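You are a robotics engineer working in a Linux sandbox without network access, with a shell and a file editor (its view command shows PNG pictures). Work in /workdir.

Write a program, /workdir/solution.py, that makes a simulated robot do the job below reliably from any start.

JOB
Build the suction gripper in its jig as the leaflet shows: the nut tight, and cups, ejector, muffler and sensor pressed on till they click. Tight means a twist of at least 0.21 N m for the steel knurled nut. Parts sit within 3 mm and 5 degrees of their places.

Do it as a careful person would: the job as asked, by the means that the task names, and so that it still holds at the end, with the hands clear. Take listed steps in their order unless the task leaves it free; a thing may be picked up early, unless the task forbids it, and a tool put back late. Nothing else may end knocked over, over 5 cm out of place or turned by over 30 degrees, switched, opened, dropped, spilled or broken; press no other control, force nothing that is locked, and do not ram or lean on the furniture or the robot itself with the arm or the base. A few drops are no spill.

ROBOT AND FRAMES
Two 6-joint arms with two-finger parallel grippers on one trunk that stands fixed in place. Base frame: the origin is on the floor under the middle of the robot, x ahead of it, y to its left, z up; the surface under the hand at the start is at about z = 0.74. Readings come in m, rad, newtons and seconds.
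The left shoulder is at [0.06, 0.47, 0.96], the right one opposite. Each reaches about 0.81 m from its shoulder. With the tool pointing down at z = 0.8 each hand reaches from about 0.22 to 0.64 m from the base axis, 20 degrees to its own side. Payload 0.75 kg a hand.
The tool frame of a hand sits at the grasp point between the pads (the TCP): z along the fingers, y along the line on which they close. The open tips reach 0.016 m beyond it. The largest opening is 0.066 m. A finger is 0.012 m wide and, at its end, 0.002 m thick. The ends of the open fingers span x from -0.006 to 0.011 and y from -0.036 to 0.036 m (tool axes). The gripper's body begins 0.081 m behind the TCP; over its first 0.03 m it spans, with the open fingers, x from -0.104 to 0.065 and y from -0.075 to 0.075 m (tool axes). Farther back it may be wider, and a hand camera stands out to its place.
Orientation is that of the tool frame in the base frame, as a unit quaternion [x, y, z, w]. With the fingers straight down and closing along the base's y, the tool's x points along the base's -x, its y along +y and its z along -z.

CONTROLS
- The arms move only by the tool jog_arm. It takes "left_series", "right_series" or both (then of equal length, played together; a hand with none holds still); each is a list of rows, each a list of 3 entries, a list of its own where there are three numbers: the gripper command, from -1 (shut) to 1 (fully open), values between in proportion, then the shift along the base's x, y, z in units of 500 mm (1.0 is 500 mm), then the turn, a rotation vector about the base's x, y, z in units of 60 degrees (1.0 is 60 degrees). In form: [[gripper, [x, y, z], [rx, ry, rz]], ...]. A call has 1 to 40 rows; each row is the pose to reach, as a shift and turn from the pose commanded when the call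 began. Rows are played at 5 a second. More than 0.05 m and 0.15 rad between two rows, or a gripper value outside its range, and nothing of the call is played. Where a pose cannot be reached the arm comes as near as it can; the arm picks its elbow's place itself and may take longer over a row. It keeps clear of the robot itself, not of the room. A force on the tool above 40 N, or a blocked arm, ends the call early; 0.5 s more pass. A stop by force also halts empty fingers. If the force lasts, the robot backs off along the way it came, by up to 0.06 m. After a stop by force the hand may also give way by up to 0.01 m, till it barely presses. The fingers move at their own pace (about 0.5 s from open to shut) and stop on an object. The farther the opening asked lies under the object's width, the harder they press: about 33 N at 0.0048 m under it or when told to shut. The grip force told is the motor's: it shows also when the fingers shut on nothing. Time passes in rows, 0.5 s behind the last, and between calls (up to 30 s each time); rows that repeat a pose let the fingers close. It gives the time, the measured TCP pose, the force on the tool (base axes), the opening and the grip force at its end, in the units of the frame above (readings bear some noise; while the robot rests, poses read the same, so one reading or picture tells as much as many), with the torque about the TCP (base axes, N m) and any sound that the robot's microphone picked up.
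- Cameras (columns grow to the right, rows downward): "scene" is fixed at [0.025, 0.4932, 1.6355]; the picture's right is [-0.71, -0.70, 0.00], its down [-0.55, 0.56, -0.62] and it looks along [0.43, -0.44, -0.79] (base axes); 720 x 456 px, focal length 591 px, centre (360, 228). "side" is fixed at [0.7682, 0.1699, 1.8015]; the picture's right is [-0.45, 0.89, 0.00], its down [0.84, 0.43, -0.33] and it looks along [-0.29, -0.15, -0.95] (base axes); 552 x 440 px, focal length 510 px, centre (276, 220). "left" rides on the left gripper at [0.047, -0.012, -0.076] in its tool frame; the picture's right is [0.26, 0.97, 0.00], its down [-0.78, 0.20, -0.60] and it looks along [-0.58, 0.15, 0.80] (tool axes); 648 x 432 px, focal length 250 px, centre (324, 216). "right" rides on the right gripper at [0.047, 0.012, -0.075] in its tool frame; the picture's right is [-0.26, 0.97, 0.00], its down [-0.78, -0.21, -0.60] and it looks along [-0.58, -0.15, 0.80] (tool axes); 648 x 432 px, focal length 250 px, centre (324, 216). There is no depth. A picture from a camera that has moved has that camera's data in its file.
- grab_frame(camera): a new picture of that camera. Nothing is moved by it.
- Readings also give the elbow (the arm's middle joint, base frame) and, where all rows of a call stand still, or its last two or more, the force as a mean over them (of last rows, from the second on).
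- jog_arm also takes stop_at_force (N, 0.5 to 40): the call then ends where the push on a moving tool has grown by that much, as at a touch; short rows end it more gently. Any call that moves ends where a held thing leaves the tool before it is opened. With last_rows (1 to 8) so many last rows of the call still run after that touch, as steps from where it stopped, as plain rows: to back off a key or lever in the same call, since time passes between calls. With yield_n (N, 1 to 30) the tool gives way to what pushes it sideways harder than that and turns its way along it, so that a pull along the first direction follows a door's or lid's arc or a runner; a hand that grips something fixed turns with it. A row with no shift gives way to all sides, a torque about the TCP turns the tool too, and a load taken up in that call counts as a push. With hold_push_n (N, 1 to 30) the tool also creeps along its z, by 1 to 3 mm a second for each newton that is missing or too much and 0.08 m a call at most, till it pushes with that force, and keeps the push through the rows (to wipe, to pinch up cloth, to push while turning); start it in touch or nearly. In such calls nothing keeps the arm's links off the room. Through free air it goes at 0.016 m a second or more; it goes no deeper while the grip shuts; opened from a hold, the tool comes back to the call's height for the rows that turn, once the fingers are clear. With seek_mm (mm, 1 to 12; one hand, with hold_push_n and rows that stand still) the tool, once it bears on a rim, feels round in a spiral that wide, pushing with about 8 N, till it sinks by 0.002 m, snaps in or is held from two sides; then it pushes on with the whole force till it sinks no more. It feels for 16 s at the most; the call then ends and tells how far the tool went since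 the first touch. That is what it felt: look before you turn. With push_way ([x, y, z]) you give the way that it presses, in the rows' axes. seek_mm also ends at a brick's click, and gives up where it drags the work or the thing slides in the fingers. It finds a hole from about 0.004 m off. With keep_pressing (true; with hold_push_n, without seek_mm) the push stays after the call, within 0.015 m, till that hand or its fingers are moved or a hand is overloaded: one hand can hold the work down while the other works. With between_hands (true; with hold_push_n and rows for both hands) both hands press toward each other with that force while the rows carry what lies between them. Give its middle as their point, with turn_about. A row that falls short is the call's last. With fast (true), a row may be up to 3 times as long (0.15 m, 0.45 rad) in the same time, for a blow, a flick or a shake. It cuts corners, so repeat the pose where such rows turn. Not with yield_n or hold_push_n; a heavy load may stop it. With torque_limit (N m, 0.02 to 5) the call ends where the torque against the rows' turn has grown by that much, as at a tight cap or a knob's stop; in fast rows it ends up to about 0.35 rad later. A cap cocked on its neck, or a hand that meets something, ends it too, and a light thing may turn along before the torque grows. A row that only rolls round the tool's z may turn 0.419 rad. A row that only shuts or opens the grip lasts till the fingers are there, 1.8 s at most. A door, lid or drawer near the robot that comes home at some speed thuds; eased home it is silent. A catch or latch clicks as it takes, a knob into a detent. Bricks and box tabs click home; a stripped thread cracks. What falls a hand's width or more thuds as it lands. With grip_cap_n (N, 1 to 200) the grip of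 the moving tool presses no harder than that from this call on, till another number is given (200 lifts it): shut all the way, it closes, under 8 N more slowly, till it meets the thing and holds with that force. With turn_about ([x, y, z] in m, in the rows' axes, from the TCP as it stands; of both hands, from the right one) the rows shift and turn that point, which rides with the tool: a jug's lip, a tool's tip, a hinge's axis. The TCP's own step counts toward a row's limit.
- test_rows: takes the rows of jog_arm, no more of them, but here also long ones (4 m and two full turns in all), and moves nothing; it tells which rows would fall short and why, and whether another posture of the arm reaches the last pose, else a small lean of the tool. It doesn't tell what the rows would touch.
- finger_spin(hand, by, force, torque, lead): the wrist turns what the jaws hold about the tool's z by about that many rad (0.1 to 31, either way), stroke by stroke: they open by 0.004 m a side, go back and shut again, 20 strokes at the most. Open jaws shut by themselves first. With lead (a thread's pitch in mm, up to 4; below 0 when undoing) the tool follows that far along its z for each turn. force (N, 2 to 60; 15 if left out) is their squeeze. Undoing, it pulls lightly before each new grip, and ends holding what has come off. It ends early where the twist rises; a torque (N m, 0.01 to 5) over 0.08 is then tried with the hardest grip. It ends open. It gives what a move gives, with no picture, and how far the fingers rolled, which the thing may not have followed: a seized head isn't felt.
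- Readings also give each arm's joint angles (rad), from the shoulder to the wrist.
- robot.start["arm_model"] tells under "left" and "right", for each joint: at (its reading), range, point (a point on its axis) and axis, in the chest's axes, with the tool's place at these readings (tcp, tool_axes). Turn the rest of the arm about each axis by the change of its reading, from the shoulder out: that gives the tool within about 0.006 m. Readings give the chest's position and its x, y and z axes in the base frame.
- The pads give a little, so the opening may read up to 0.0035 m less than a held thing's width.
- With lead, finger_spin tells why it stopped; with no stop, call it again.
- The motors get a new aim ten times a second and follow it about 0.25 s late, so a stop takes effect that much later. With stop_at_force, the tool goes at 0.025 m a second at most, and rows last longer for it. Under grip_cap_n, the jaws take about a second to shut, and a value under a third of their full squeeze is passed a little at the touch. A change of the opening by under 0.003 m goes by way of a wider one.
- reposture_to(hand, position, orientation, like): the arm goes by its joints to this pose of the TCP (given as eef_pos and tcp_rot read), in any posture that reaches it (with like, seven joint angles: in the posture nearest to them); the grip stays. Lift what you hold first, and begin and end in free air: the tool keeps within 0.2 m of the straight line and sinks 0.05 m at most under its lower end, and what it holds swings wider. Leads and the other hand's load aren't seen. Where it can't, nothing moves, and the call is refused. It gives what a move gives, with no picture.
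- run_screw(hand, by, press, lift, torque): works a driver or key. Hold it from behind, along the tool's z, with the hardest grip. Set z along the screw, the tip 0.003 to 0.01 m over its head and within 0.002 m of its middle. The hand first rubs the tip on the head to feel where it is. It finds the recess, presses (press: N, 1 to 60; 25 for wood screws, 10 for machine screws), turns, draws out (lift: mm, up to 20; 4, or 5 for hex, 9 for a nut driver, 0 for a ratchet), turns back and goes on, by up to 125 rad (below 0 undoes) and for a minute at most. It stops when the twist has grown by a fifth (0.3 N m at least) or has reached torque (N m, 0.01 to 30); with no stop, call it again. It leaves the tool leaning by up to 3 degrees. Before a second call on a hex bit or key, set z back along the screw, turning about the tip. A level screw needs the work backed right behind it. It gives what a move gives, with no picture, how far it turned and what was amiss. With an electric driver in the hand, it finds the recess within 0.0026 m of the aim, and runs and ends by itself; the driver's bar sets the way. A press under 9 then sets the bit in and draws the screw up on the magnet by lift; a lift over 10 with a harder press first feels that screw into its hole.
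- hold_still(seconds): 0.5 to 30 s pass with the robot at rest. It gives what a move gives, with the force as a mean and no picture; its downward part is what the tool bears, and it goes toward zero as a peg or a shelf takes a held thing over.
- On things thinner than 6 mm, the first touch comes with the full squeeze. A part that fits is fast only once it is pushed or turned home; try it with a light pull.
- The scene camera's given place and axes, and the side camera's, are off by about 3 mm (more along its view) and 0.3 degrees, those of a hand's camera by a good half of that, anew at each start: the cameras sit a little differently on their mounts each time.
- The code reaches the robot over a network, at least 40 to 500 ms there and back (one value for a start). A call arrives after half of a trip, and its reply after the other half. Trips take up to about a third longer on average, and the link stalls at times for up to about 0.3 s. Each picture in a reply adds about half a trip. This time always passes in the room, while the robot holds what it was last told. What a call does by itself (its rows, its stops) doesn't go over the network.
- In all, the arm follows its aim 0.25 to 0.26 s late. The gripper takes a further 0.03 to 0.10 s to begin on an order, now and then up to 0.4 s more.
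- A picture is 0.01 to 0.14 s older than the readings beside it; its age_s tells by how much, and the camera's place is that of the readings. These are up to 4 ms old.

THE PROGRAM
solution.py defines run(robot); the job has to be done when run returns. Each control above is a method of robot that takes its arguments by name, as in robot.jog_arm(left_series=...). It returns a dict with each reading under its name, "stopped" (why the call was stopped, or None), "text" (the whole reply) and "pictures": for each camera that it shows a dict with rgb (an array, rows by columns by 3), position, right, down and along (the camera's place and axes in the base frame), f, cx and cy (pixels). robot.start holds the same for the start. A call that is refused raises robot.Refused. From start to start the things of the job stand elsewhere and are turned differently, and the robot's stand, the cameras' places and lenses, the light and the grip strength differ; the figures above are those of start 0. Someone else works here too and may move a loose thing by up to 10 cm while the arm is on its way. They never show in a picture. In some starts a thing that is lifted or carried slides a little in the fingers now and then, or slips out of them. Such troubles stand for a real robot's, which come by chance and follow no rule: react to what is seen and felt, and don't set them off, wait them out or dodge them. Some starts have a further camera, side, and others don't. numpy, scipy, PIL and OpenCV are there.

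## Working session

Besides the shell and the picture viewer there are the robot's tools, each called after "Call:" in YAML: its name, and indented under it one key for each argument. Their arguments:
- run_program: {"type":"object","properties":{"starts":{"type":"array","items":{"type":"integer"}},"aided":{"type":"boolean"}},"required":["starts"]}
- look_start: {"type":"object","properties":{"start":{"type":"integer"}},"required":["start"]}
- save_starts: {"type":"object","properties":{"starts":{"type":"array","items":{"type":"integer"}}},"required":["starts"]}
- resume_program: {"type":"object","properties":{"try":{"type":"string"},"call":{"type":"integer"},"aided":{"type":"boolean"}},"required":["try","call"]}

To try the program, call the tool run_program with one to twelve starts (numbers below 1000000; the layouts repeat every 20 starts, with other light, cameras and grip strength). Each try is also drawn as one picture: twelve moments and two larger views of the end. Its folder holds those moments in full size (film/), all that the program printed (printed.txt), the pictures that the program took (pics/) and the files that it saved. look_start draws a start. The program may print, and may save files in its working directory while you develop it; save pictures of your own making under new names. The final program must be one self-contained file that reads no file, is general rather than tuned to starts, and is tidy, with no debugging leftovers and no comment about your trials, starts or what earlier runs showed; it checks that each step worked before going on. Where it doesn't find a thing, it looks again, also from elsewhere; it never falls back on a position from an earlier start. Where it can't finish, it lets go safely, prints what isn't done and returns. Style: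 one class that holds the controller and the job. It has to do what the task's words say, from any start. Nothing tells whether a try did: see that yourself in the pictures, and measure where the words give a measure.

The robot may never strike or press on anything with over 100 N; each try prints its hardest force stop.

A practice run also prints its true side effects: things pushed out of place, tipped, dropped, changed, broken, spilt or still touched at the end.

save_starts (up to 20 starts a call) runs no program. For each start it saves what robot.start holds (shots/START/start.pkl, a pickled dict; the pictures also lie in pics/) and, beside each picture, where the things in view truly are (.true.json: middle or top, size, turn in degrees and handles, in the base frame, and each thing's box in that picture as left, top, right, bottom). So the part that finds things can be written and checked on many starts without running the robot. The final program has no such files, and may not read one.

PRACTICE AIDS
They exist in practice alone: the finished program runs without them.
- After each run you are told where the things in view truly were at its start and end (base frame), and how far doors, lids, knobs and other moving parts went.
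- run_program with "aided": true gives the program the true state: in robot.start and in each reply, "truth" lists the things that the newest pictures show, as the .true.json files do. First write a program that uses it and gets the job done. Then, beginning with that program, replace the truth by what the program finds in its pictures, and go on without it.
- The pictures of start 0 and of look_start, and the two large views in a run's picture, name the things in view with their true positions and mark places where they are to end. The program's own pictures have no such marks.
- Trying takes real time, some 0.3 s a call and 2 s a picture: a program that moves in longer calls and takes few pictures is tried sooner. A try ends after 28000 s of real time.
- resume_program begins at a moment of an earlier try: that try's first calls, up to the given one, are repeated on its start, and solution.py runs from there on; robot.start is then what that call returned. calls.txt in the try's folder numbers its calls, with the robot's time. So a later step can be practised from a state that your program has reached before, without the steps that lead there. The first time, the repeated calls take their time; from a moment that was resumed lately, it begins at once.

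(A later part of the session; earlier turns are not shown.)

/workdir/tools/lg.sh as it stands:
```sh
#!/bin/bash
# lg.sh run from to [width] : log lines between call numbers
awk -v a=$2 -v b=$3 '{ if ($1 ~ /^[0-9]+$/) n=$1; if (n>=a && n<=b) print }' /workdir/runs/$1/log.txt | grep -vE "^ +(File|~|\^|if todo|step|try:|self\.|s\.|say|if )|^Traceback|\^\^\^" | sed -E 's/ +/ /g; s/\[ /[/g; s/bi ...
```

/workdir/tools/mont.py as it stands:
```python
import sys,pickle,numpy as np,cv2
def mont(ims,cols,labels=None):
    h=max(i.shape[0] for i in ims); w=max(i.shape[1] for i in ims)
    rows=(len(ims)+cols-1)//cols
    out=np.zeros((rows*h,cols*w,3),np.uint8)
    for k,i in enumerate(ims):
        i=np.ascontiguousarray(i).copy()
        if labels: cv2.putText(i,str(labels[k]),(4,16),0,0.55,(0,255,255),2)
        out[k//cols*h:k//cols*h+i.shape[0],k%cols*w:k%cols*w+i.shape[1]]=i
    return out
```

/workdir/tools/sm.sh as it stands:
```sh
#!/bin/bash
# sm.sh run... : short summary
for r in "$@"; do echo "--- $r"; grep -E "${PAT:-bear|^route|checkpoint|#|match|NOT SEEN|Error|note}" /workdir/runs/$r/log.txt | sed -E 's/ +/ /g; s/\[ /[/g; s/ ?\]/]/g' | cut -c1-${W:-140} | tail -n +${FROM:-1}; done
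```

```bash
cd /workdir; PAT='note (doomed|INJECT|find_again|identify|pick|put_aside|twist)|Error|note insert .* (False|tries [2-9])|note release .* False|REFUSED|^end' W=125 bash tools/sm.sh 031_start109 031_start112 031_start113 031_start114 031_start116
```

```text
--- 031_start109
note doomed [1, 7, 18]
note INJECT flange [399.58 -112.52 762.5]
note find_again flange call 51 RuntimeError: the flange slipped out of the fingers true [420.55 -87.29 767.] yaw 7.0 tilt 0 d
60 note identify flange near [420.02 -86.65 771.49] 0.78 (array([419.94, -86.36, 739.92]), 0)
note INJECT nut [468.79 -143.59 764.03]
note find_again nut call 288 RuntimeError: the nut slipped out of the fingers true [468.24 -146.54 747.] yaw -5.0 tilt 0 d [-
296 note identify nut near [467.95 -146.26 747.5] 0.72 (array([467.79, -146.14, 740.01]), 0)
note twist 0.13 height -0.1 call 465
note twist 0.7 height -0.4 call 499
note INJECT cup [515.76 435.88 771.32]
note find_again cup call 900 RuntimeError: the cup slipped out of the fingers true [530.03 388.14 764.] yaw -38.0 tilt 0 d [-
908 note identify cup near [529.65 387.79 764.75] 0.84 (array([529.82, 388.42, 749.]), 0)
end 932 cpu 286
--- 031_start112
note doomed [8, 14, 18]
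note twist 0.07 height -0.1 call 391
note twist 0.4 height -0.4 call 425
note INJECT ejector [379.59 2.07 759.67]
note find_again ejector call 462 RuntimeError: the ejector slipped out of the fingers true [378.48 1.88 752.] yaw 10.0 tilt 0
470 note identify ejector near [378.54 2.24 752.55] 0.84 (array([384.95, 3.04, 739.83]), 0)
note INJECT cup [525.87 430.92 773.]
note find_again cup call 844 RuntimeError: the cup slipped out of the fingers true [589.36 113.51 828.] yaw -15.0 tilt 0 d [9
852 note identify cup near [584.06 218.55 753.26] 0.51 (array([574.53, 233.69, 752.82]), 85)
note pick cup True lean 85 call 862
note find_again cup call 873 NoneType: None true [357.75 140.8 754.] yaw 118.0 tilt 83 d [0.72 0.58 -0.23]
880 note identify cup near [357.8 139.83 754.26] 0.55 (array([365.72, 153.35, 750.33]), 82)
note pick cup True lean 82 call 892
end 930 cpu 354
--- 031_start113
note doomed [9, 10, 14]
note twist 0.41 height -0.1 call 409
note INJECT sensor [426.26 -291.78 762.94]
note find_again sensor call 466 RuntimeError: the sensor slipped out of the fingers 
474 note identify sensor near [427.68 -290.36 752.1] 0.76 (array([427.04, -292.65, 739.92]), 0)
note INJECT muffler [379.31 2.16 773.75]
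note find_again muffler call 537 RuntimeError: the muffler slipped out of the fingers 
545 note identify muffler near [486.74 40.69 757.7] 0.87 (array([468.32, 30.82, 757.69]), 90)
note pick muffler True lean 90 call 558
note find_again muffler call 568 NoneType: None 
575 note identify muffler near [383.52 -0. 747.6] 0.89 (array([372.9 , 17.8 , 747.57]), 90)
note pick muffler True lean 90 call 587
note INJECT sleeve [529.89 387.13 784.7]
note find_again sleeve call 758 RuntimeError: the sleeve slipped out of the fingers true [591.56 101.93 802.] yaw 26.0 tilt 0
766 note identify sleeve near [559.54 245.73 758.01] 0.78 (array([566.28, 240.23, 757.88]), 90)
note find_again sleeve call 766 RuntimeError: no hand can bring the sleeve to its place true [560.46 246.35 757.] yaw -39.0 t
773 note identify sleeve near [561.03 241.47 758.01] 0.78 (array([551.99, 253.44, 757.88]), 90)
note find_again sleeve call 773 RuntimeError: no hand can bring the sleeve to its place true [560.46 246.35 757.] yaw -39.0 t
780 note identify sleeve near [560.89 241.09 758.01] 0.75 (array([551.43, 251.82, 757.85]), 90)
note find_again sleeve call 780 RuntimeError: no hand can bring the sleeve to its place true [560.46 246.35 757.] yaw -39.0 t
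787 note identify sleeve near [559.28 240.94 758.] 0.79 (array([552.07, 253.47, 757.87]), 90)
note find_again sleeve call 787 RuntimeError: no hand can bring the sleeve to its place true [560.46 246.35 757.] yaw -39.0 t
794 note identify sleeve near [559.37 240.82 758.] 0.79 (array([566.49, 240.21, 757.87]), 90)
note pick sleeve True lean 90 call 804
note find_again sleeve call 814 NoneType: None true [360.05 139.98 749.] yaw 229.0 tilt 90 d [0.12 -0.15 0.16]
821 note identify sleeve near [360.16 139.72 748.85] 0.77 (array([353.96, 132.43, 748.83]), 90)
note pick sleeve True lean 90 call 830
end 1005 cpu 453
--- 031_start114
note doomed [1, 7, 8]
note INJECT flange [485.02 -157.73 760.42]
note find_again flange call 56 RuntimeError: the flange slipped out of the fingers true [433.56 -234.94 760.] yaw 4.0 tilt 12
64 note identify flange near [432.57 -230.46 757.78] 0.63 (array([416.02, -250.73, 773.86]), 121)
note pick flange True lean 121 call 74
note find_again flange call 84 NoneType: None true [382.54 -153.95 767.] yaw 210.0 tilt 0 d [20.2 -12.93 -3.8]
91 note identify flange near [381.92 -153.68 771.5] 0.56 (array([381.88, -153.51, 739.89]), 0)
note pick nut False lean 0 call 333
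note find_again nut call 333 RuntimeError: the nut was not where it should be true [348.52 -54.96 747.] yaw -14.0 tilt 0 d [-
341 note identify nut near [348.43 -55.01 747.5] 0.5 (array([348.24, -54.96, 739.97]), 0)
350 note identify nut near [564.51 150.09 765.9] 0.38 (array([593.65, 153.57, 737.53]), 15)
361 note identify nut near [459.37 -80.3 760.] 0.41 (array([473.98, -72.98, 759.71]), 97)
368 note identify nut near [744. 233. 755.9] 0.44 (array([774.08, 240.12, 755.97]), 90)
385 note identify nut near [577.33 -88.08 757.51] 0.4 (array([582.01, -71.72, 757.09]), 97)
392 note identify nut near [458.69 153.62 768.4] 0.42 (array([467.6 , 144.54, 767.79]), 90)
400 note identify nut near [465.21 182.78 775.08] 0.46 (array([473.42, 150.03, 757.85]), 112)
406 note identify nut near [472.28 167.19 759.89] 0.36 (array([460.26, 161.85, 768.33]), 90)
411 note identify nut near [530.98 -85.15 757.5] 0.36 (array([519.26, -71.73, 755.05]), 99)
416 note identify nut near [382.68 388.63 763.7] 0.43 (array([387.59, 377.61, 764.23]), 90)
note twist 0.61 height -0.2 call 593
note INJECT ejector [390.82 -277.1 762.41]
note find_again ejector call 607 RuntimeError: the ejector slipped out of the fingers true [408.56 -208.94 752.] yaw 13.0 til
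615 note identify ejector near [407.32 -208.61 752.55] 0.77 (array([413.29, -207.13, 739.98]), 0)
note pick sensor False lean 0 call 661
note find_again sensor call 661 RuntimeError: the sensor was not where it should be 
668 note identify sensor near [466.1 -288.96 752.1] 0.76 (array([466.74, -288.4 , 739.97]), 0)
end 1000 cpu 635
--- 031_start116
note doomed [5, 8, 18]
note pick flange False lean 0 call 41
note find_again flange call 41 RuntimeError: the flange was not where it should be true [543.85 -205.07 767.] yaw 32.0 tilt 0
48 note identify flange near [543.39 -204.59 771.51] 0.77 (array([543.01, -204.58, 740.22]), 0)
note insert frame right True tries 2 end [-0.6 0.4 0.3] lean 0.2 call 260
note twist 0.37 height -0.2 call 441
note INJECT ejector [467.52 -264.75 775.14]
note find_again ejector call 455 RuntimeError: the ejector slipped out of the fingers true [416.86 -101.06 752.] yaw 188.0 ti
463 note identify ejector near [417.17 -100.79 751.8] 0.88 (array([425.38, -111.55, 751.6]), 90)
note pick ejector True lean 90 call 474
note find_again ejector call 484 NoneType: None true [362.86 -140.05 752.] yaw 194.0 tilt 90 d [0.88 -1.24 0.19]
491 note identify ejector near [362.64 -139.36 751.8] 0.88 (array([371.39, -149.98, 751.65]), 90)
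note pick ejector True lean 90 call 501
end 904 cpu 336
```

```bash
cd /workdir; bash tools/lg.sh 031_start105 676 770 150 | grep -v "^ *sensor ok\|^ *frame ok" | head -110
```

```text
676 look left anch hand [-1.05 -0.3 0.57 -0.22 -0.07 -0.01] sup 0.81
676 match sensor [(0.6, [350.0, 141.0, 758.0], -88, 90), (0.6, [351.0, 141.0, 758.0], 91, 90), (0.48, [351.0, 124.0, 764.0], -174, 180)]
676 match sensor [(0.76, [352.0, 141.0, 758.0], -90, 90), (0.76, [352.0, 141.0, 758.0], 90, 90), (0.52, [357.0, 126.0, 764.0], 19, 180)]
676 note identify sensor near [351.64 128.88 757.85] 0.69 (array([350.44, 141.37, 757.91]), 90)
note found [350.44 141.37 757.91] lean 90 
route right sensor 6.7 relay tilt [49.98 40.] heading [90.85 -30.] to [360. -140. 740.] cpu 2.0
677 travel left tcp [362.37 432.25 951.73] q [-0.15 -0.24 2.2 -0.04 1.15 -0.18] miss [-1.63 -0.15 0.73] t 1731.3
678 travel right tcp [350.1 88.24 837.15] q [0.93 0.75 1.42 1.2 0.57 -1.6] miss [-1.18 -0.61 1.12] t 1737.3
679 look right anch hand [0.17 -0.07 0.01 -0.18 -0. -0.04] sup 0.74
680 glide right by [1.32 23.64 -49.12] miss [1.36 0.86 2.28] qerr [-1. -1. -3. 8. 1. -9.] F [-3.0, -2.8, 0.4]
681 look right anch hand [-0.15 -0.07 -0.32 0.04 -0.08 0.01] sup 0.72
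682 glide right by [-0.75 10.48 -21.65] miss [0.91 -0.36 0.55] qerr [-1. -1. -1. -8. -0. 5.] F [-0.6, -1.6, -1.3]
683 look right anch hand [-0.14 -0.03 -0.14 0. 0.02 0.01] sup 0.65
684 nudge [0.5 -1.73 0.64] -> [0.72 0.43 1.58] want [5. 1. -2. 2. -11. -3.] got [3. 2. -5. 6. -4. -10.]
685 nudge [0.72 0.43 1.58] -> [-0.3 -0.82 0.4] want [-0. -0. -1. -12. 3. 17.] got [-0. -0. -2. -26. 5. 30.]
686 jaws 0.0 -> 25.0 force 23.1
687 look right anch hand [0.18 -0.07 -0.08 0.02 0.01 -0.06] sup 0.63
688 glide right by [0. 0. 25.] miss [-1.34 -1.92 -5.12] qerr [1. 4. 8. 3. -6. -5.] F [-3.5, -4.4, -1.2]
note pick sensor True lean 90 call 688
689 glide right by [0. 0. 45.] miss [1.51 0.47 -2.02] qerr [0. 7. -9. -11. -2. 12.] F [6.9, 11.2, -8.2]
691 glide right by [1.5 1.17 -43.27] miss [1.52 0.93 3.03] qerr [-0. -3. -6. 2. 4. -1.] F [-8.6, -4.1, -0.2]
691 travel right tcp [379.31 -149.64 793.59] q [0.52 0.86 1.3 0.61 1.42 0.79] miss [1.52 0.93 3.03] t 1764.2
692 look right hand [-0.04 1.12 -0.35 0.07 0.15 0.18] sup 0.51
693 glide right by [-11.8 4.29 -26.28] miss [1.32 1.27 0.37] qerr [1. 4. -9. 1. 3. 2.] F [5.9, 3.3, -1.8]
694 bear sensor 0 [0.5 1.8 5.4] -> [0.3 2.2 0.1 0.3 0.1 0.1] F [-11.4, -6.8, 7.3] CLICK
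696 jaws 38.0 -> 38.1 force 0.1
697 glide right by [14.65 -8.93 46.97] miss [0.18 -0.64 -0.29] qerr [-1. 0. 1. -1. -0. -2.] F [5.4, 2.2, -1.0]
698 look right hand [0.15 -0.15 0.35 0.01 0.07 -0.] sup 0.61
note set_down sensor lean 0 ('seen', 0.45, array([1. , 0.3, 0. , -0. , -0. , -0.1])) call 698
route right sensor 8.3 final tilt [30.02 29.99] heading [-30.03 -4.52] to [530.37 -31.95 791.93] cpu 1.6
699 glide right by [0. 0. 30.] miss [-0.29 -0.45 0.66] qerr [-1. -1. 1. -0. 2. -3.] F [1.2, 1.0, -8.1]
700 travel right tcp [341.38 -126.81 837.32] q [1.07 0.48 1.76 -0.61 0.95 1.94] miss [-2.43 0.97 -1.65] t 1782.5
701 look right anch hand [-1.13 0.27 0.18 0.05 0.09 -0.04] sup 0.77
702 glide right by [13.8 -7.05 -49.98] miss [0.55 1.77 2.93] qerr [-1. -6. -4. 8. 0. -1.] F [4.3, 5.4, -0.8]
703 look right anch hand [-0.05 -0.16 -0.24 -0.05 0.11 0.02] sup 0.69
704 nudge [0.38 1.8 3.13] -> [-0.35 -0.38 0.83] want [0. 7. 0. -3. 4. -3.] got [0. 6. 1. -2. 5. -7.]
705 glide right by [5.2 -2.53 -21.58] miss [0.15 -0.01 -0.08] qerr [-2. 1. -3. 7. 1. -4.] F [-3.0, -8.1, -0.2]
706 look right hand [0.08 -0.06 -0.08 -0.06 0.01 0.03] sup 0.58
707 jaws 0.0 -> 25.2 force 22.7
708 look right anch hand [0.25 0. 0.14 -0.07 -0.05 0.06] sup 0.58
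709 glide right by [0. 0. 25.] miss [0.01 -0.57 -2.] qerr [-1. 4. -0. 0. -2. 2.] F [3.4, 7.6, -2.1]
710 glide right by [0. 0. 90.] miss [0.77 -0.5 -0.92] qerr [-2. 3. -0. -1. -1. 3.] F [-0.2, 0.0, -8.5]
712 glide right by [-1.08 0.07 -17.04] miss [0.51 0.33 -1.37] qerr [-0. 5. -6. 1. 1. -2.] F [10.7, 13.8, 0.0]
712 travel right tcp [518.13 -30.46 863.34] q [0.89 0.93 0.83 -0.43 1.05 1.08] miss [0.51 0.33 -1.37] t 1803.6
713 look right anch hand [0.36 -0.14 -0.33 0.18 -0.27 0.01] sup 0.75
714 glide right by [10.23 -1.1 -25.86] miss [1.59 -0.47 3.84] qerr [-2. -5. -1. -1. 0. -7.] F [8.0, 9.8, 0.7]
715 look right anch hand [0.01 -0.02 -0.09 0.04 0.01 -0.03] sup 0.72
716 nudge [1.51 -0.56 3.93] -> [-0.17 -0.96 -1.52] want [-0. 5. 3. 6. -3. 1.] got [-0. 6. 3. 6. -2. 1.]
717 bear sensor 2.4 [-0.9 -1.9 10.4] -> [0.5 0.5 6.6 0.5 -0.2 0.3] F [-9.5, -10.9, 6.8] 
718 bear sensor 5.0 sway [0.4 0.5 6.7] -> [0.2 -1. 6.5 0.2 -0.4 0.2] F [-12.8, -16.2, 9.8] 
719 bear sensor 6.0 sway [0.2 -1. 6.5] -> [1.2 -1.8 5.6 0.1 -1.1 0.4] F [9.8, 12.0, 12.2] 
720 look right anch hand [-0.09 0.41 -0.59 0.17 0.02 0.07] sup 0.70
721 glide right by [-2.46 0.82 5.52] miss [-2.22 -0.69 -3.45] qerr [0. -8. 27. 0. -19. 5.] F [-4.4, -5.4, -2.8]
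722 look right anch hand [0.21 0.12 0.29 -0.04 -0.02 -0.04] sup 0.71
723 nudge [-3. -0.46 -3.96] -> [-1.08 -0.01 -2.54] want [9. 0. 2. -44. -2. 35.] got [9. 1. 5. -43. -5. 33.]
724 bear sensor 2.4 [-2.5 -1.2 9.5] -> [-0.3 -0.3 7.2 -0.5 -0.9 -0.5] F [-13.8, -16.2, 6.0] 
725 bear sensor 5.0 sway [-0.3 -0.2 7.1] -> [0.1 -1.7 6.4 -0.8 -1.1 -0.8] F [-4.1, -6.6, 9.4] 
726 bear sensor 6.0 sway [0.1 -1.7 6.4] -> [0.7 -1.7 6.2 -1. -1.4 -0.9] F [3.4, 6.0, 15.2] 
727 look right anch hand [0.04 -0.1 -0.78 0.1 -0.06 0.01] sup 0.70
728 glide right by [0.08 -0.04 5.22] miss [-1.46 -0.39 -3.65] qerr [0. 1. 9. 1. -6. 1.] F [-6.3, -8.1, -2.7]
729 look right anch hand [-0.2 0.1 0.76 -0.02 -0.03 -0.01] sup 0.71
730 nudge [-1.83 -0.3 -4.37] -> [-0.12 -0.66 -2.43] want [-0. -4. -1. -7. 0. 5.] got [-1. -1. -2. -7. 0. 6.]
731 bear sensor 2.4 [-0.3 -1.9 9.7] -> [0.9 -0.3 7. 0.2 0. 0.3] F [6.9, 9.3, 9.6] 
732 bear sensor 5.0 sway [0.9 -0.3 6.9] -> [1.2 -0. 6.5 0.2 -0.4 0.2] F [4.0, 4.6, 8.0] 
733 bear sensor 6.0 sway [1.2 -0. 6.5] -> [1.6 -0.9 6.3 -0.4 -0.8 0.] F [1.4, 2.9, 11.2] 
734 look right anch hand [-0.11 0.01 -0.44 0.03 -0.03 0.02] sup 0.70
735 glide right by [-1.5 1.06 5.16] miss [-0.89 0.29 -2.55] qerr [2. 6. -4. 0. 5. 1.] F [-5.6, -6.9, -3.0]
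736 look right anch hand [0.19 0.08 0.17 -0.04 0.01 -0.03] sup 0.71
737 nudge [-1.5 -0.01 -3.21] -> [-0.57 -1.06 -2.43] want [-0. -4. 2. -8. -1. 1.] got [-0. -3. 7. -10. -4. 4.]
738 bear sensor 2.4 [-1.2 -1. 9.7] -> [0.3 0.4 7.2 -0.1 -0.3 0.2] F [-11.1, -13.9, 7.7] 
739 bear sensor 5.0 sway [0.2 0.4 7.1] -> [1.2 0.2 6.6 -0.2 -0.4 -0.2] F [4.7, 5.8, 7.9] 
740 bear sensor 6.0 sway [1.2 0.2 6.6] -> [1.2 0.1 6.5 -0.2 -0.3 -0.3] F [-11.3, -13.3, 6.9] 
741 look right anch hand [-0.16 0.1 0.17 0.08 -0.01 0.05] sup 0.69
742 glide right by [-2.83 -1.99 5.49] miss [1.5 0.3 -1.17] qerr [-2. 7. -10. 4. 1. -3.] F [-6.7, -10.0, -2.6]
743 look right anch hand [0.26 -0.12 -0.03 -0.04 0.01 -0.02] sup 0.71
744 bear sensor 2.4 [-0.7 -1.9 10.8] -> [-0.7 -1.8 7.1 -0. -0.5 0.4] F [1.8, 3.5, 8.4] 
745 bear sensor 1.2 [-0.7 -1.7 7.] -> [0.3 -0.7 7. 0.4 -0.8 0.3] F [-10.9, -14.2, 6.6] 
746 bear sensor 5.0 sway [0.3 -0.7 7.] -> [1.1 -1.9 6.7 0.1 -1.1 0.1] F [5.1, 8.1, 9.6] 
747 bear sensor 6.0 sway [1.1 -1.9 6.7] -> [1.2 -3.8 6.8 -0.3 -1.3 -0.] F [-4.4, -5.4, 8.8] 
748 look right anch hand [-0.07 0.02 -0.44 0.07 -0.04 -0.01] sup 0.69
749 glide right by [0.84 3.43 4.99] miss [0.55 -0.24 3.63] qerr [-1. -6. -0. 1. 3. -3.] F [3.2, 4.2, -1.3]
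750 look right anch hand [-0.07 0.09 0.36 -0.03 0.04 0.03] sup 0.71
751 bear sensor 2.4 [0.7 -0.2 15.] -> [1.8 0.5 6.5 -0.1 -0.5 0.6] F [9.8, 13.6, 8.7] 
752 bear sensor 5.0 sway [1.7 0.4 6.5] -> [1.9 0.6 6.6 -0.4 -0.6 0.5] F [0.4, 1.2, 10.0] 
753 bear sensor 6.0 sway [1.9 0.6 6.6] -> [1.8 0.3 6.5 -0.6 -0.6 0.4] F [-6.3, -6.6, 8.6] 
754 look right anch hand [0.04 -0.08 0.01 0.04 -0.03 0.01] sup 0.70
755 glide right by [-3.16 -0.56 5.59] miss [-0.34 0.47 -2.2] qerr [0. 4. -1. 1. -2. 1.] F [-4.3, -6.5, -4.2]
756 look right anch hand [0.16 0.03 -0.2 -0.06 -0.01 -0.] sup 0.71
757 bear sensor 2.4 [-3.1 -0.2 9.4] -> [-1. 0.8 7.5 0.4 -0.3 -0.] F [0.8, 0.6, 5.6] 
758 bear sensor 5.0 sway [-1. 0.8 7.5] -> [-0.7 -0.5 7.3 0.1 -0.4 -0.3] F [1.5, 2.9, 8.9] 
759 bear sensor 6.0 sway [-0.7 -0.5 7.3] -> [-1.6 -1.4 7.2 -0.5 -0.5 -0.2] F [-9.1, -11.8, 9.5] 
760 look right anch hand [-0.16 0.17 -0.24 0.01 -0.03 -0.01] sup 0.70
761 glide right by [1.44 -1.15 4.94] miss [0.17 -0.22 0.04] qerr [-0. -0. 1. -3. -1. 1.] F [5.4, 6.7, -2.8]
762 look right anch hand [0.23 -0.31 0.32 0.02 0.03 -0.] sup 0.70
763 bear sensor 2.4 [-0.7 -3.1 11.2] -> [1. 0.1 6.9 0.2 -0.5 0.4] F [-9.0, -13.0, 5.5] 
764 bear sensor 5.0 sway [0.9 0.2 6.8] -> [1.5 -1.7 6.9 -0.3 -0.5 -0.] F [-10.4, -13.5, 6.7] 
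765 bear sensor 6.0 sway [1.5 -1.7 6.9] -> [1.4 -2.3 6.8 -0.7 -0.7 -0.1] F [1.3, 4.0, 10.3] 
766 look right anch hand [-0.14 0.15 -0.46 0.04 -0.02 0.01] sup 0.69
767 glide right by [0. 0. 10.03] miss [0.7 1.8 0.81] qerr [1. 6. -14. 5. 5. -7.] F [1.8, 1.2, -1.3]
note insert sensor right False tries 8 end [1.4 -0.5 17.8] lean 1.0 call 767
note put_aside sensor call 767
768 glide right by [0. 0. 48.49] miss [0.81 0.4 2.18] qerr [1. 2. -9. -3. 6. 2.] F [1.6, -0.4, -7.7]
770 glide right by [-1.74 1.65 -88.55] miss [0.38 0.8 4.71] qerr [0. -7. -4. -11. 7. 10.] F [-0.8, -1.5, 0.4]
770 travel right tcp [346.46 117.38 804.87] q [1.05 0.85 1.26 0.56 0.41 -0.72] miss [0.38 0.8 4.71] t 1949.8
```

```bash
cd /workdir; cat tools/show.py; python3 tools/show.py 031_start105 676 698 703 715
```

```text
import sys,cv2,numpy as np
sys.path.insert(0,'/workdir/tools')
from mont import mont
# show.py run n1 n2 ... [crop=x0,y0,x1,y1] [cols=2] [zoom=1]
opt=dict(a.split('=') for a in sys.argv[1:] if '=' in a); ims=[];labs=[]; run=None
for a in sys.argv[1:]:
    if '=' in a: continue
    if not a.isdigit(): run=a; continue
    im=cv2.imread(f'/workdir/runs/{run}/o_{int(a):04d}.jpg')
    if 'crop' in opt: x0,y0,x1,y1=map(int,opt['crop'].split(',')); im=im[y0:y1,x0:x1]
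    z=float(opt.get('zoom',1)); im=cv2.resize(im,None,fx=z,fy=z,interpolation=cv2.INTER_CUBIC if z>1 else cv2.INTER_AREA)
    ims.append(im); labs.append(run[4:]+' '+a)
cv2.imwrite('/workdir/v/a.png',mont(ims,int(opt.get('cols',2)),labs))
```

View /workdir/v/a.png

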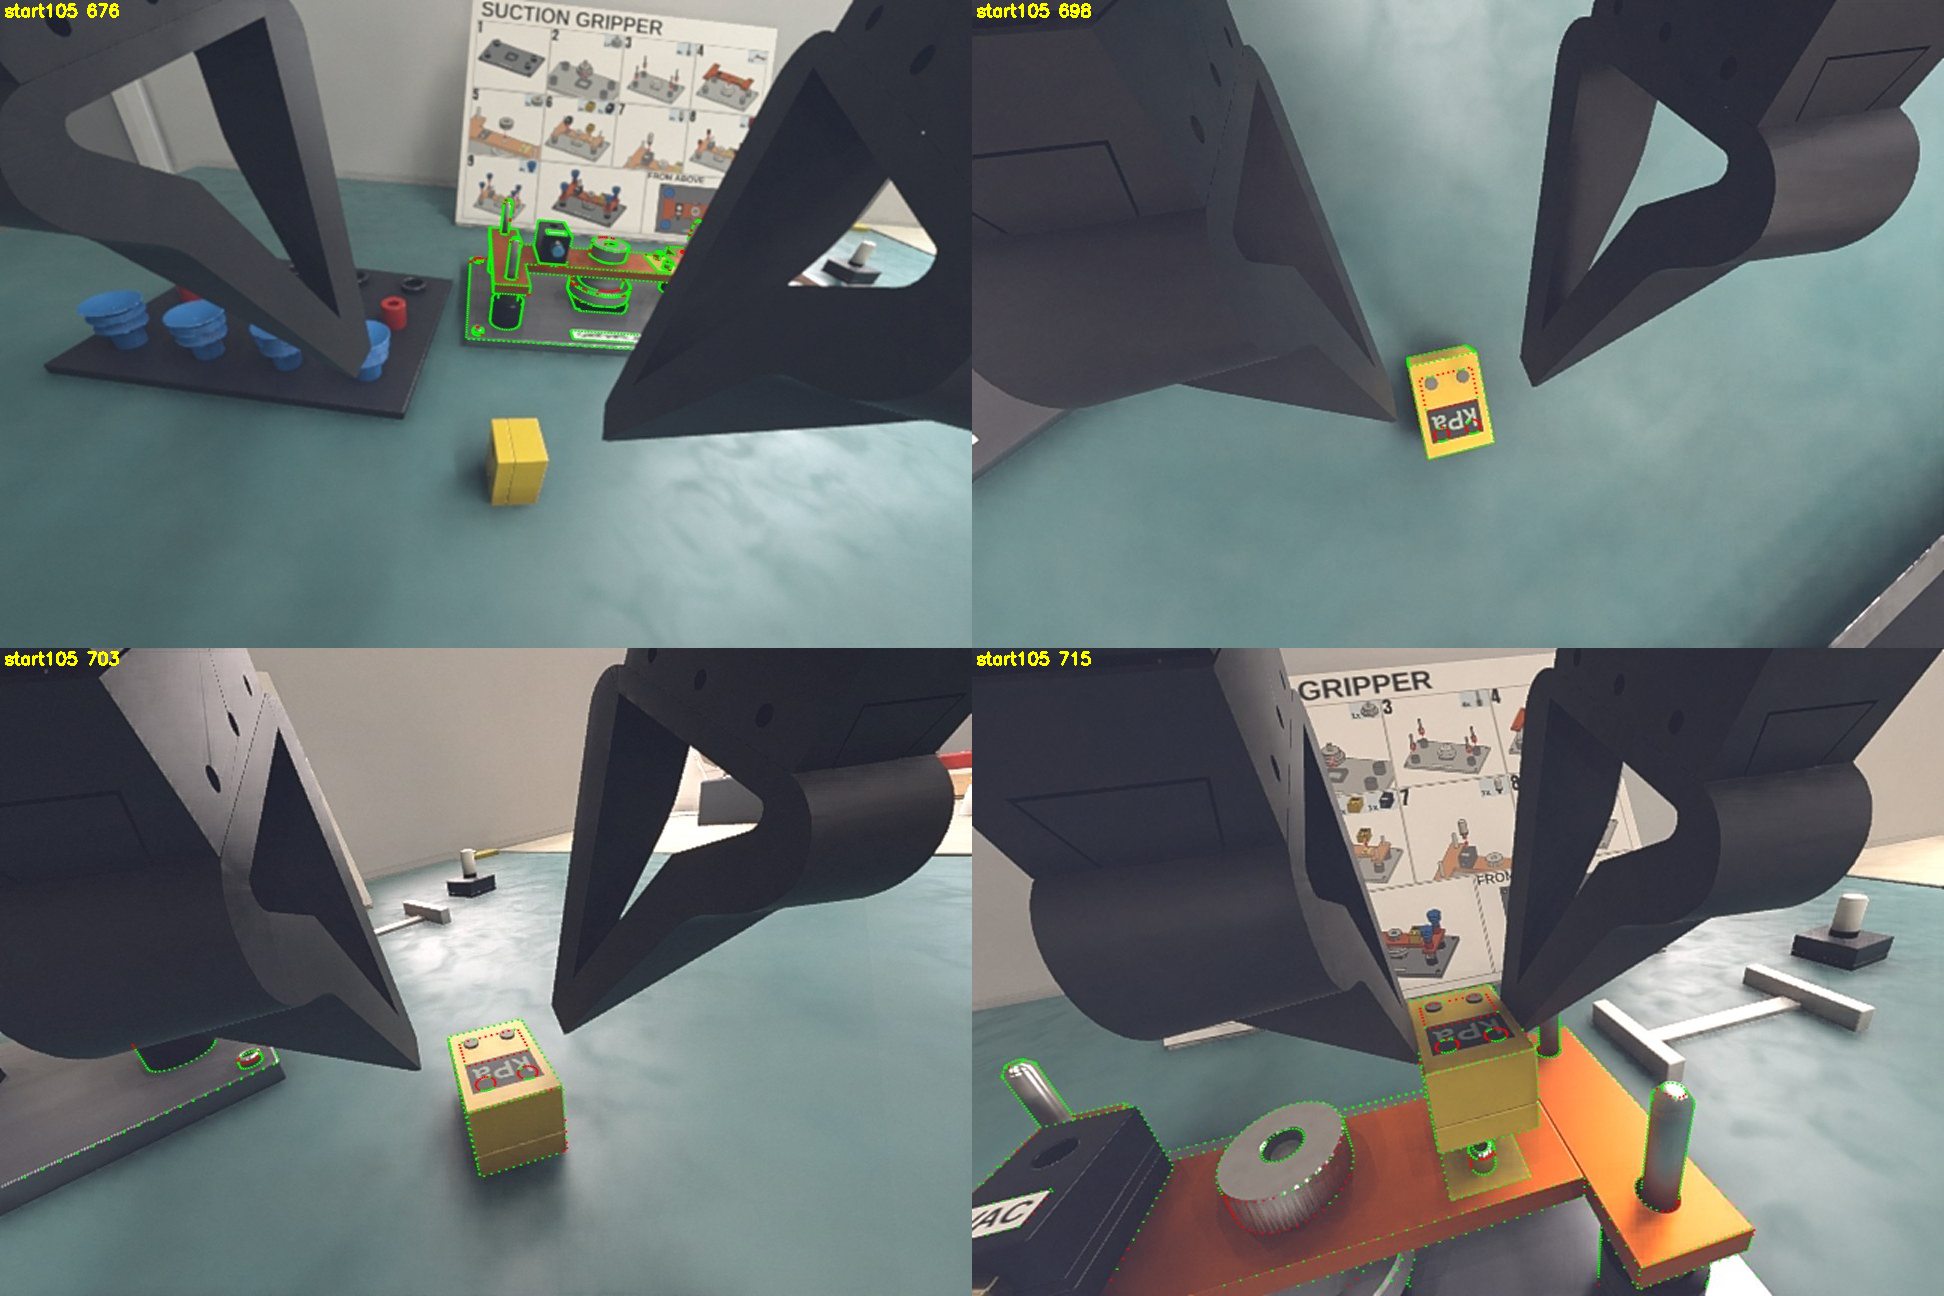

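```bash
cd /workdir; for r in 031_start116 031_start113 031_start112 031_start109 031_start102 031_start107; do echo $r; grep -E "swing.*\[.*[0-9].*\] F|note twist" runs/$r/log.txt | grep -E "swing -18|note" | sed -E 's/ +/ /g' | cut -c1-150; done
```

```text
031_start116
425 swing -18 [ 0.08 0.08 0. -0.01 0. -0.01 -0.03 0.04 0.02 0.05 0.07 0.08] F [-16.5, 12.0, 2.1]
440 swing -18 [0.19 0.25 0.25 0.34 0.36 0.36 0.29 0.29 0.31 0.23 0.23 0.2 ] F [-13.4, 8.8, 1.7]
note twist 0.37 height -0.2 call 441
031_start113
393 swing -18 [ 0.03 0.05 0.02 -0.02 -0.03 -0.04 0. -0.02 0.01 0.04 0.07 0.03] F [-15.8, 11.8, 3.4]
408 swing -18 [0.26 0.27 0.37 0.34 0.38 0.28 0.29 0.29 0.19 0.23 0.16 0.15] F [-15.4, 11.1, 3.6]
note twist 0.41 height -0.1 call 409
031_start112
375 swing -18 [ 0.12 0.07 0.1 0.06 0.02 0. 0.02 -0.04 0.02 0.04 0.03 0.09] F [-16.2, 12.2, 2.4]
390 swing -18 [0.13 0.14 0.09 0.07 0.07 0.05 0.02 0. 0.04 0.09 0.04 0.1 ] F [-15.0, 10.8, 2.3]
note twist 0.07 height -0.1 call 391
409 swing -18 [0.08 0.12 0.05 0.07 0.02 0.02 0.04 0. 0.01 0.01 0.04 0.07] F [-15.6, 12.0, 3.1]
424 swing -18 [0.25 0.27 0.22 0.1 0.06 0.11 0.23 0.33 0.41 0.32 0.3 0.27] F [-15.9, 10.8, 1.2]
note twist 0.4 height -0.4 call 425
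031_start109
449 swing -18 [ 0.1 0.07 0.04 0.06 0.02 0. -0.02 -0.02 0.02 0.01 0.07 0.06] F [-16.8, 13.7, 2.9]
464 swing -18 [ 0.1 0.1 0.09 0.06 0.03 -0.02 0. 0.03 0.02 0.06 0.09 0.19] F [-15.9, 10.5, 0.8]
note twist 0.13 height -0.1 call 465
483 swing -18 [ 0.11 0.1 0.06 0.03 -0.05 -0.02 -0.02 -0.07 0.04 0.04 0.03 -0.07] F [-10.0, 7.0, 4.1]
498 swing -18 [0.35 0.31 0.31 0.19 0.05 0.38 0.48 0.63 0.5 0.5 0.46 0.43] F [-17.6, 13.1, 3.2]
note twist 0.7 height -0.4 call 499
031_start102
441 swing -18 [ 0.05 0.04 0.06 0.03 0.06 -0.02 0.01 -0.05 0. -0.07 0.02 0.08] F [-15.7, 11.4, 2.0]
456 swing -18 [0.37 0.35 0.28 0.15 0.07 0.27 0.45 0.59 0.51 0.47 0.43 0.4 ] F [-15.9, 11.4, 3.7]
note twist 0.64 height -0.1 call 457
031_start107
570 swing -18 [ 0.07 0.05 -0.01 -0.05 -0.02 -0.01 -0.02 0.04 -0.1 0.04 -0.07 0.07] F [-18.6, 13.3, 3.5]
585 swing -18 [ 0.11 0.13 -0.02 0.05 0.06 0.03 0.12 0.19 0.23 0.3 0.38 0.32] F [-8.3, 3.2, 0.8]
note twist 0.45 height 0.2 call 586
```

```bash
cd /workdir; bash tools/lg.sh 031_start100 122 160 190; grep -h "#" runs/031_*/log.txt | sed -E 's/.*# [0-9]+ //' | sed -E 's/[0-9.]+/N/g' | sort | uniq -c | sort -rn | cut -c1-220 | head -30
```

```text
122 glide right by [-9.52 -9.44 48.17] miss [-1.02 0.33 -1.31] qerr [3. -2. 10. -5. -12. 4.] F [3.7, 2.4, -2.0]
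123 look right anch hand [-0.52 0.19 -0.25 0. -0.03 0.04] sup 0.84
 stem ok [0.72] v0.9 moved [-0.51 0.16 -0.65 0.02 1.76 0.] at [565.59 -54.44 761.35] true [566.36 -54.01 793.] yaw -61.0 tilt 0 d [0.08 -0.23 0.66]
note release stem True ('seen', 0.72, array([-0.5, 0.2, -0.6, 0. , 1.8, 0.]))
=== checkpoint 2 124 clock 322.9 cpu 98 wall 827
route left stem 6.5 relay tilt [17.6 18.] heading [-14.37 -60.] to [380. -0. 740.] cpu 1.1
125 glide right by [0. 0. 30.] miss [1.09 -0.21 -1.75] qerr [0. 6. -7. -7. 2. 5.] F [-0.1, -1.3, -7.4]
126 travel right tcp [364.84 -432.26 950.8] q [0.08 -0.08 2.04 0.03 1.21 0.04] miss [0.84 0.05 -0.2] t 330.3
127 travel left tcp [585.06 338.61 851.34] q [-0.27 0.61 1.43 0.03 0.83 0.] miss [-0.89 0.45 0.99] t 334.5
128 look left anch hand [0.02 -0.73 -1.31 0.19 0.03 0.03] sup 0.74
 tray ok [0.67] v0.1 moved [-0.06 0.4 -0.02 0.04 0. -0.14] at [536.04 362.65 739.97] 
 stem ok [0.58] v0.9 moved [0.39 -0.21 0.01 0. -0.02 -0.] at [596.66 335.35 747.51] true [596.11 335.94 779.] yaw 1.0 tilt 0 d [-0.76 0.63 0.49]
129 glide left by [9.42 -1.76 -54.51] miss [-0.14 -1.46 -0.75] qerr [-2. 2. -0. -1. -3. -4.] F [-0.9, 0.1, -1.2]
130 look left hand [0.01 0.07 0.06 -0.01 -0.06 0.01] sup 0.74
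 tray ok [0.65] v0.1 moved [-0.33 0.12 -0. 0.04 0.05 -0.07] at [535.72 362.76 739.97] 
 stem ok [0.58] v0.9 moved [0.6 -0.23 0.09 -0.07 0.03 0.] at [596.5 335.32 747.53] true [596.11 335.94 779.] yaw 1.0 tilt 0 d [-0.67 0.65 0.47]
131 glide left by [3.57 0.49 -20.33] miss [-0.21 -0.84 1.17] qerr [-2. -1. -3. 4. 6. -7.] F [-14.8, 3.8, 0.3]
132 look left hand [-0. 0.08 -0. 0.04 0. -0.01] sup 0.71
 tray ok [0.65] v0.1 moved [-0.06 -0.07 -0. 0.08 -0.01 0.04] at [535.66 362.69 739.97] 
 stem ok [0.53] v0.9 moved [0.34 -0.19 0.04 -0.1 -0.01 0.] at [596.22 335.38 747.44] true [596.11 335.94 779.] yaw 1.0 tilt 0 d [-0.36 0.61 0.56]
133 nudge [-0.21 -1.13 1.7] -> [-0.78 0.55 -1.65] want [0. 3. 0. 9. -1. -5.] got [0. 6. 0. 10. -2. -4.]
134 nudge [-0.78 0.55 -1.65] -> [1.4 -0.76 -0.5] want [-0. -2. -1. -3. -3. 1.] got [-0. -0. -2. -5. -9. 3.]
135 nudge [1.4 -0.76 -0.5] -> [0.89 -0.57 -0.72] want [0. -0. 0. 2. 5. -2.] got [0. -0. 1. -0. 1. 0.]
136 jaws 0.0 -> 22.2 force 33.1
137 jaws 30.0 -> 30.3 force 0.1
138 glide left by [-7.37 1.85 49.42] miss [1.05 0.3 -0.6] qerr [0. 4. -6. 4. 2. -2.] F [5.4, -1.5, 0.0]
note pick stem False lean 0 call 138
note find_again stem call 138 RuntimeError: the stem was not where it should be true [596.11 336.94 779.] yaw 1.0 tilt 0 d [-0.36 1.61 0.56]
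=== checkpoint lost 139 clock 354.3 cpu 101 wall 874
140 glide left by [0. 0. 30.] miss [-1.67 0.43 -0.98] qerr [-0. 1. 1. 1. 8. -2.] F [-4.2, 2.4, -7.0]
141 travel left tcp [455.16 393.05 948.71] q [-0.21 0.1 1.85 0.03 1.01 0.03] miss [1.44 -0.86 -1.92] t 359.5
142 look left anch hand [-0.95 -0.74 -0.03 -0.04 -0.03 -0.06] sup 0.92
142 match tray [(0.75, [536.0, 363.0, 740.0], 1, 0), (0.34, [536.0, 363.0, 740.0], -179, 0), (0.17, [559.0, 388.0, 740.0], -89, 0)]
143 travel left tcp [512.7 370.89 949.8] q [-0.24 0.29 1.58 0.03 1.09 0.02] miss [-2.48 1.69 -0.83] t 392.1
144 look left anch hand [0.54 0.14 -0.07 -0.02 0.01 -0.01] sup 0.86
note found [596.4 336.13 747.68] lean 0 true [596.11 336.94 779.] yaw 1.0 tilt 0 d [-0.4 0.83 0.32]
route left stem 6.6 relay tilt [17.78 18.] heading [-14.24 -60.] to [380. -0. 740.] cpu 1.0
145 travel left tcp [584.84 339.46 847.86] q [-0.26 0.61 1.43 0.04 0.81 -0.01] miss [-0.82 0.58 -2.62] t 396.6
146 look left anch hand [-0.21 -0.04 -0.19 -0.04 0.05 0.03] sup 0.73
 tray ok [0.66] v0.1 moved [0.16 -0.13 0.01 -0.09 -0.05 -0.06] at [535.88 362.99 739.92] 
 stem ok [0.58] v0.9 moved [0.63 0.28 0.02 -0. 0.01 -0.] at [596.92 336.34 747.76] true [596.11 336.94 779.] yaw 1.0 tilt 0 d [-0.9 0.62 0.24]
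147 glide left by [9.46 -2.41 -49.6] miss [0.74 -0.86 1.95] qerr [-1. -2. -2. -2. 2. -0.] F [4.0, -0.8, -0.7]
148 look left hand [0.13 0.12 0.11 0.01 -0.08 0.01] sup 0.75
 tray ok [0.66] v0.1 moved [0.06 0.14 0. 0.06 0.07 0.] at [535.94 363.13 739.93] 
 stem ok [0.59] v0.9 moved [0.63 0.18 0.08 -0.06 0.04 0.] at [596.96 336.38 747.73] true [596.11 336.94 779.] yaw 1.0 tilt 0 d [-1. 0.58 0.27]
149 glide left by [3.03 -0.25 -22.86] miss [-0.84 -0.21 1.32] qerr [-1. -4. 3. -0. 2. -0.] F [1.4, -0.2, -0.6]
150 look left hand [0.06 0.05 0.13 0.01 -0.03 0.] sup 0.70
 tray ok [0.64] v0.1 moved [-0.14 -0.27 0.02 0.03 0.03 0.] at [535.8 362.86 739.94] 
 stem ok [0.53] v0.9 moved [0.29 0.24 0.09 -0.09 0.05 0.] at [596.51 336.25 747.71] true [596.11 336.94 779.] yaw 1.0 tilt 0 d [-0.57 0.72 0.29]
151 nudge [-0.84 -0.09 1.54] -> [-0.15 -0.1 -1.19] want [0. 5. -1. 2. -7. -2.] got [0. 7. -2. 1. -6. -0.]
152 jaws 0.0 -> 22.4 force 33.0
153 jaws 30.0 -> 30.4 force 0.1
154 glide left by [-7.52 1.91 49.39] miss [0.47 -0.41 2.85] qerr [1. -5. -1. -4. 3. 5.] F [8.6, -2.8, 0.1]
note pick stem False lean 0 call 154
note find_again stem call 154 RuntimeError: the stem was not where it should be true [597.11 338.94 779.] yaw 1.0 tilt 0 d [0.43 2.72 0.29]
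=== checkpoint lost 155 clock 412.8 cpu 137 wall 1014
156 glide left by [0. 0. 30.] miss [-0.97 0.99 0.09] qerr [-0. -0. -1. 5. 8. -2.] F [-3.7, 1.5, -8.5]
157 travel left tcp [453.87 393.57 951.96] q [-0.22 0.09 1.85 0.03 1.01 0.02] miss [0.03 -0.48 1.33] t 417.9
158 look left anch hand [-0.41 -0.45 0.01 0.01 0.08 -0.02] sup 0.92
158 match tray [(0.76, [536.0, 364.0, 740.0], 1, 0), (0.36, [536.0, 364.0, 740.0], -179, 0), (0.17, [560.0, 389.0, 740.0], -88, 0)]
159 travel left tcp [514.87 371.97 949.5] q [-0.23 0.3 1.57 0.03 1.09 0.02] miss [-0.93 1.12 -1.13] t 450.6
160 look left anch hand [0.39 0.24 -0.26 0.03 -0.04 -0.04] sup 0.85
note found [597.13 338.08 747.72] lean 0 true [597.11 338.94 779.] yaw 1.0 tilt 0 d [-0.16 0.89 0.28]
route left stem 6.6 relay tilt [17.73 18.] heading [-13.89 -60.] to [380. -0. 740.] cpu 1.1
     67 jog_arm None ['heard: snap']
     22 jog_arm injected ['injected: left the tool']
      4 jog_arm injected ['heard: thud', 'injected: left the tool']
      4 jog_arm None ['heard: snap, pop']
      2 jog_arm None ['heard: pop']
      1 jog_arm stopped in row N (left hand): the held thing left the tool; the commanded pose is now the measured one ['stopped in row N (left hand): the held thing left the tool; the commanded pose is now the measured 
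```

```bash
cd /workdir; grep -h "mount" runs/031_*/log.txt | sed -E 's/ +/ /g' | paste - - ; grep -h -A0 "jaws 0.0" runs/031_start100/log.txt | head -8; python3 tools/show.py 031_start100 132 150 crop=330,250,640,560 zoom=2.5
```

```text
mount left [1.78 0.1 2.4 ]	mount right [ 0.1 -1.22 -1.08]
mount left [-0.07 0.38 1.15]	mount right [ 0.11 0.91 -0.82]
mount left [ 2.5 -0.99 -1.18]	mount right [-0. -0.33 2.27]
mount left [0.91 0.72 2.03]	mount right [ 1.96 -0.07 -1.24]
mount left [-0.12 -1.16 0.73]	mount right [ 2.78 0.98 -2.76]
mount left [ 0.83 -0.49 0.42]	mount right [ 1.37 1.81 -0.55]
mount left [-1.14 -0.28 1.04]	mount right [-0.23 0.02 1.12]
mount left [ 1.47 -1.13 -2.54]	mount right [-0.02 0.16 1.11]
mount left [-1.12 0.74 0.94]	mount right [2.43 0.73 0.07]
mount left [-0.6 0.99 3.61]	mount right [ 1.48 0.71 -1.3 ]
mount left [ 0.34 0.52 -0.42]	mount right [ 2.96 0.37 -1.83]
mount left [ 0.85 0.91 -1.09]	mount right [-1.8 -0.97 -0.13]
50 jaws 0.0 -> 39.2 force 33.1
--
86 jaws 0.0 -> 14.4 force 33.1
--
107 jaws 0.0 -> 14.6 force 33.0
--
136 jaws 0.0 -> 22.2 force 33.1
--
```

View /workdir/v/a.png

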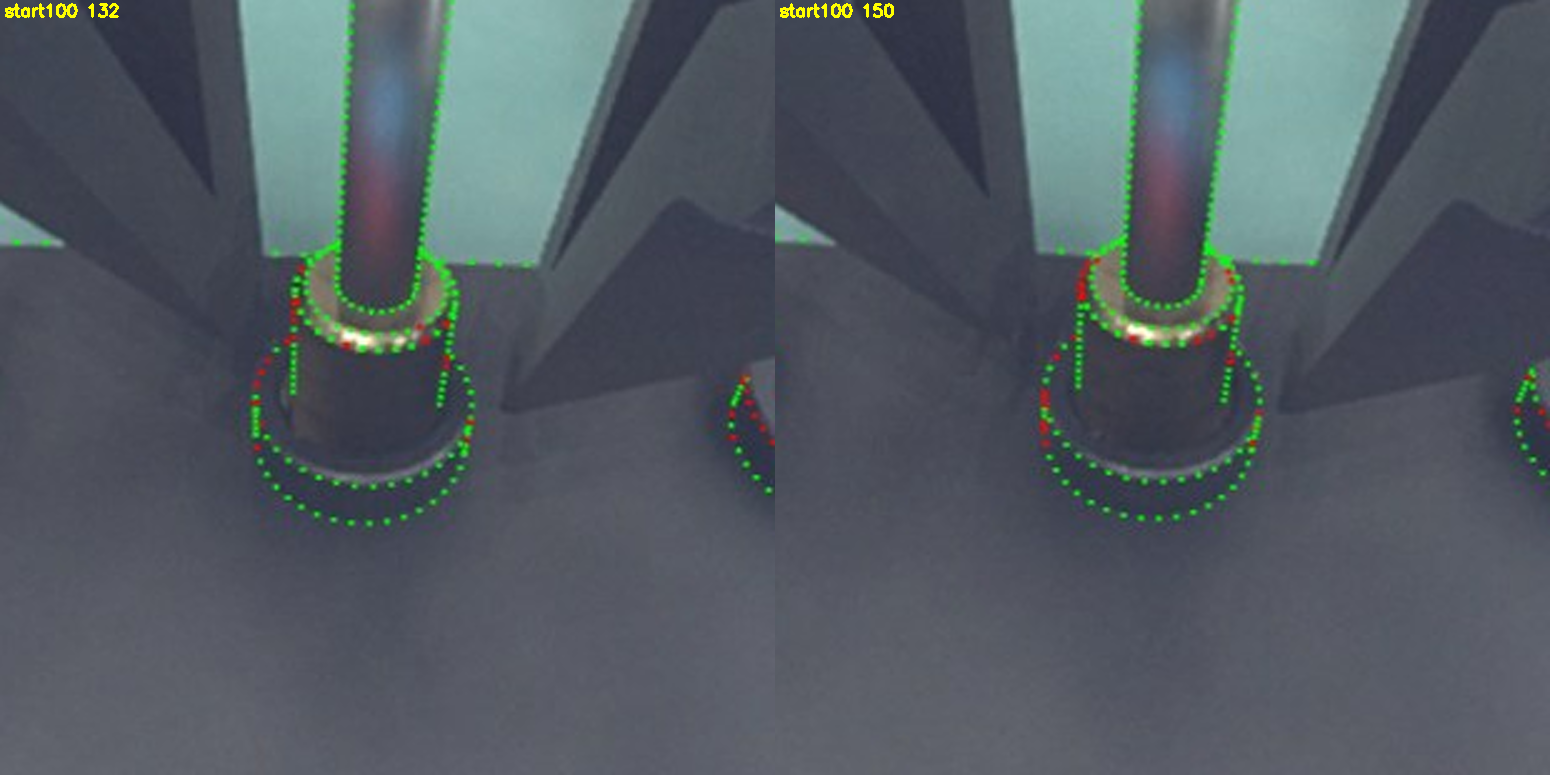

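```bash
cd /workdir; cat tools/pre.py; cat tools/dev.py
```

```text
exec(open('/workdir/tools/dev.py').read())
exec(compile(open('/workdir/src/f_builder.py').read(),'f','exec'))
U6 = np.array([MM] * 3 + [DEG] * 3)
def load(run,n,reshape=True):
    "builder, arm, things, view as they were just before look n"
    p=pickle.load(open(f'/workdir/runs/{run}/pre_{n}.pkl','rb'))
    b=GripperBuilder.__new__(GripperBuilder); b.__dict__.update(p['state'])
    if reshape:
        for t in b.things: t.shape=SHAPES[t.name]
    arm=getattr(b,p['side']); return b,arm,[b.things[k] for k in p['things']],make_view(p['pic'],arm.camera)
def raw(view,centre,w,h,zoom):
    x0=int(np.clip(centre[0]-w/2,0,view.image.shape[1]-w));y0=int(np.clip(centre[1]-h/2,0,view.image.shape[0]-h))
    im=view.image[y0:y0+h,x0:x0+w]; im=np.clip(im*min(2.5,115/im.mean()),0,255).astype(np.uint8)[::-1,::-1,::-1]
    return cv2.resize(im,None,fx=zoom,fy=zoom,interpolation=cv2.INTER_CUBIC)
import sys,pickle,json,glob
sys.path.insert(0,'/workdir/tools')
from mont import mont
from plot import plot
for _f in sorted(glob.glob('/workdir/src/[a-e]_*.py')): exec(compile(open(_f).read(),_f,'exec'))
np.set_printoptions(linewidth=200,suppress=True,precision=3)
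def cam_pose(c):
    R=np.array([c['right'],c['down'],c['along']],float).T; u,_,v=np.linalg.svd(R); return pose(c['position'],u@v)
def overlay(view,edges,zoom=2,crop=None,flip=True):
    im=cv2.resize(np.clip(view.image*min(2.0,110/view.image.mean()),0,255).astype(np.uint8)[...,::-1],None,fx=zoom,fy=zoom,interpolation=cv2.INTER_CUBIC)
    for e in (edges if isinstance(edges,list) else [edges]):
        if len(e.points)==0: continue
        px=edge_pixels(view,e)[1]; m=getattr(e,'match',np.zeros(len(px)))
        for p,k,s in zip(px,m,e.signed):
            cv2.circle(im,tuple(((p+0.5)*zoom*16-8).astype(int)),12 if zoom>2 else 9,(0,255,0) if k>0.4 else ((0,0,255) if s else (255,0,255)),-1,cv2.LINE_AA,4)
    if crop is not None:
        (x,y),w,h=crop; x0=int(np.clip(x-w/2,0,view.image.shape[1]-w));y0=int(np.clip(y-h/2,0,view.image.shape[0]-h))
        im=im[int(y0*zoom):int((y0+h)*zoom),int(x0*zoom):int((x0+w)*zoom)]
    return im[::-1,::-1] if flip else im
```

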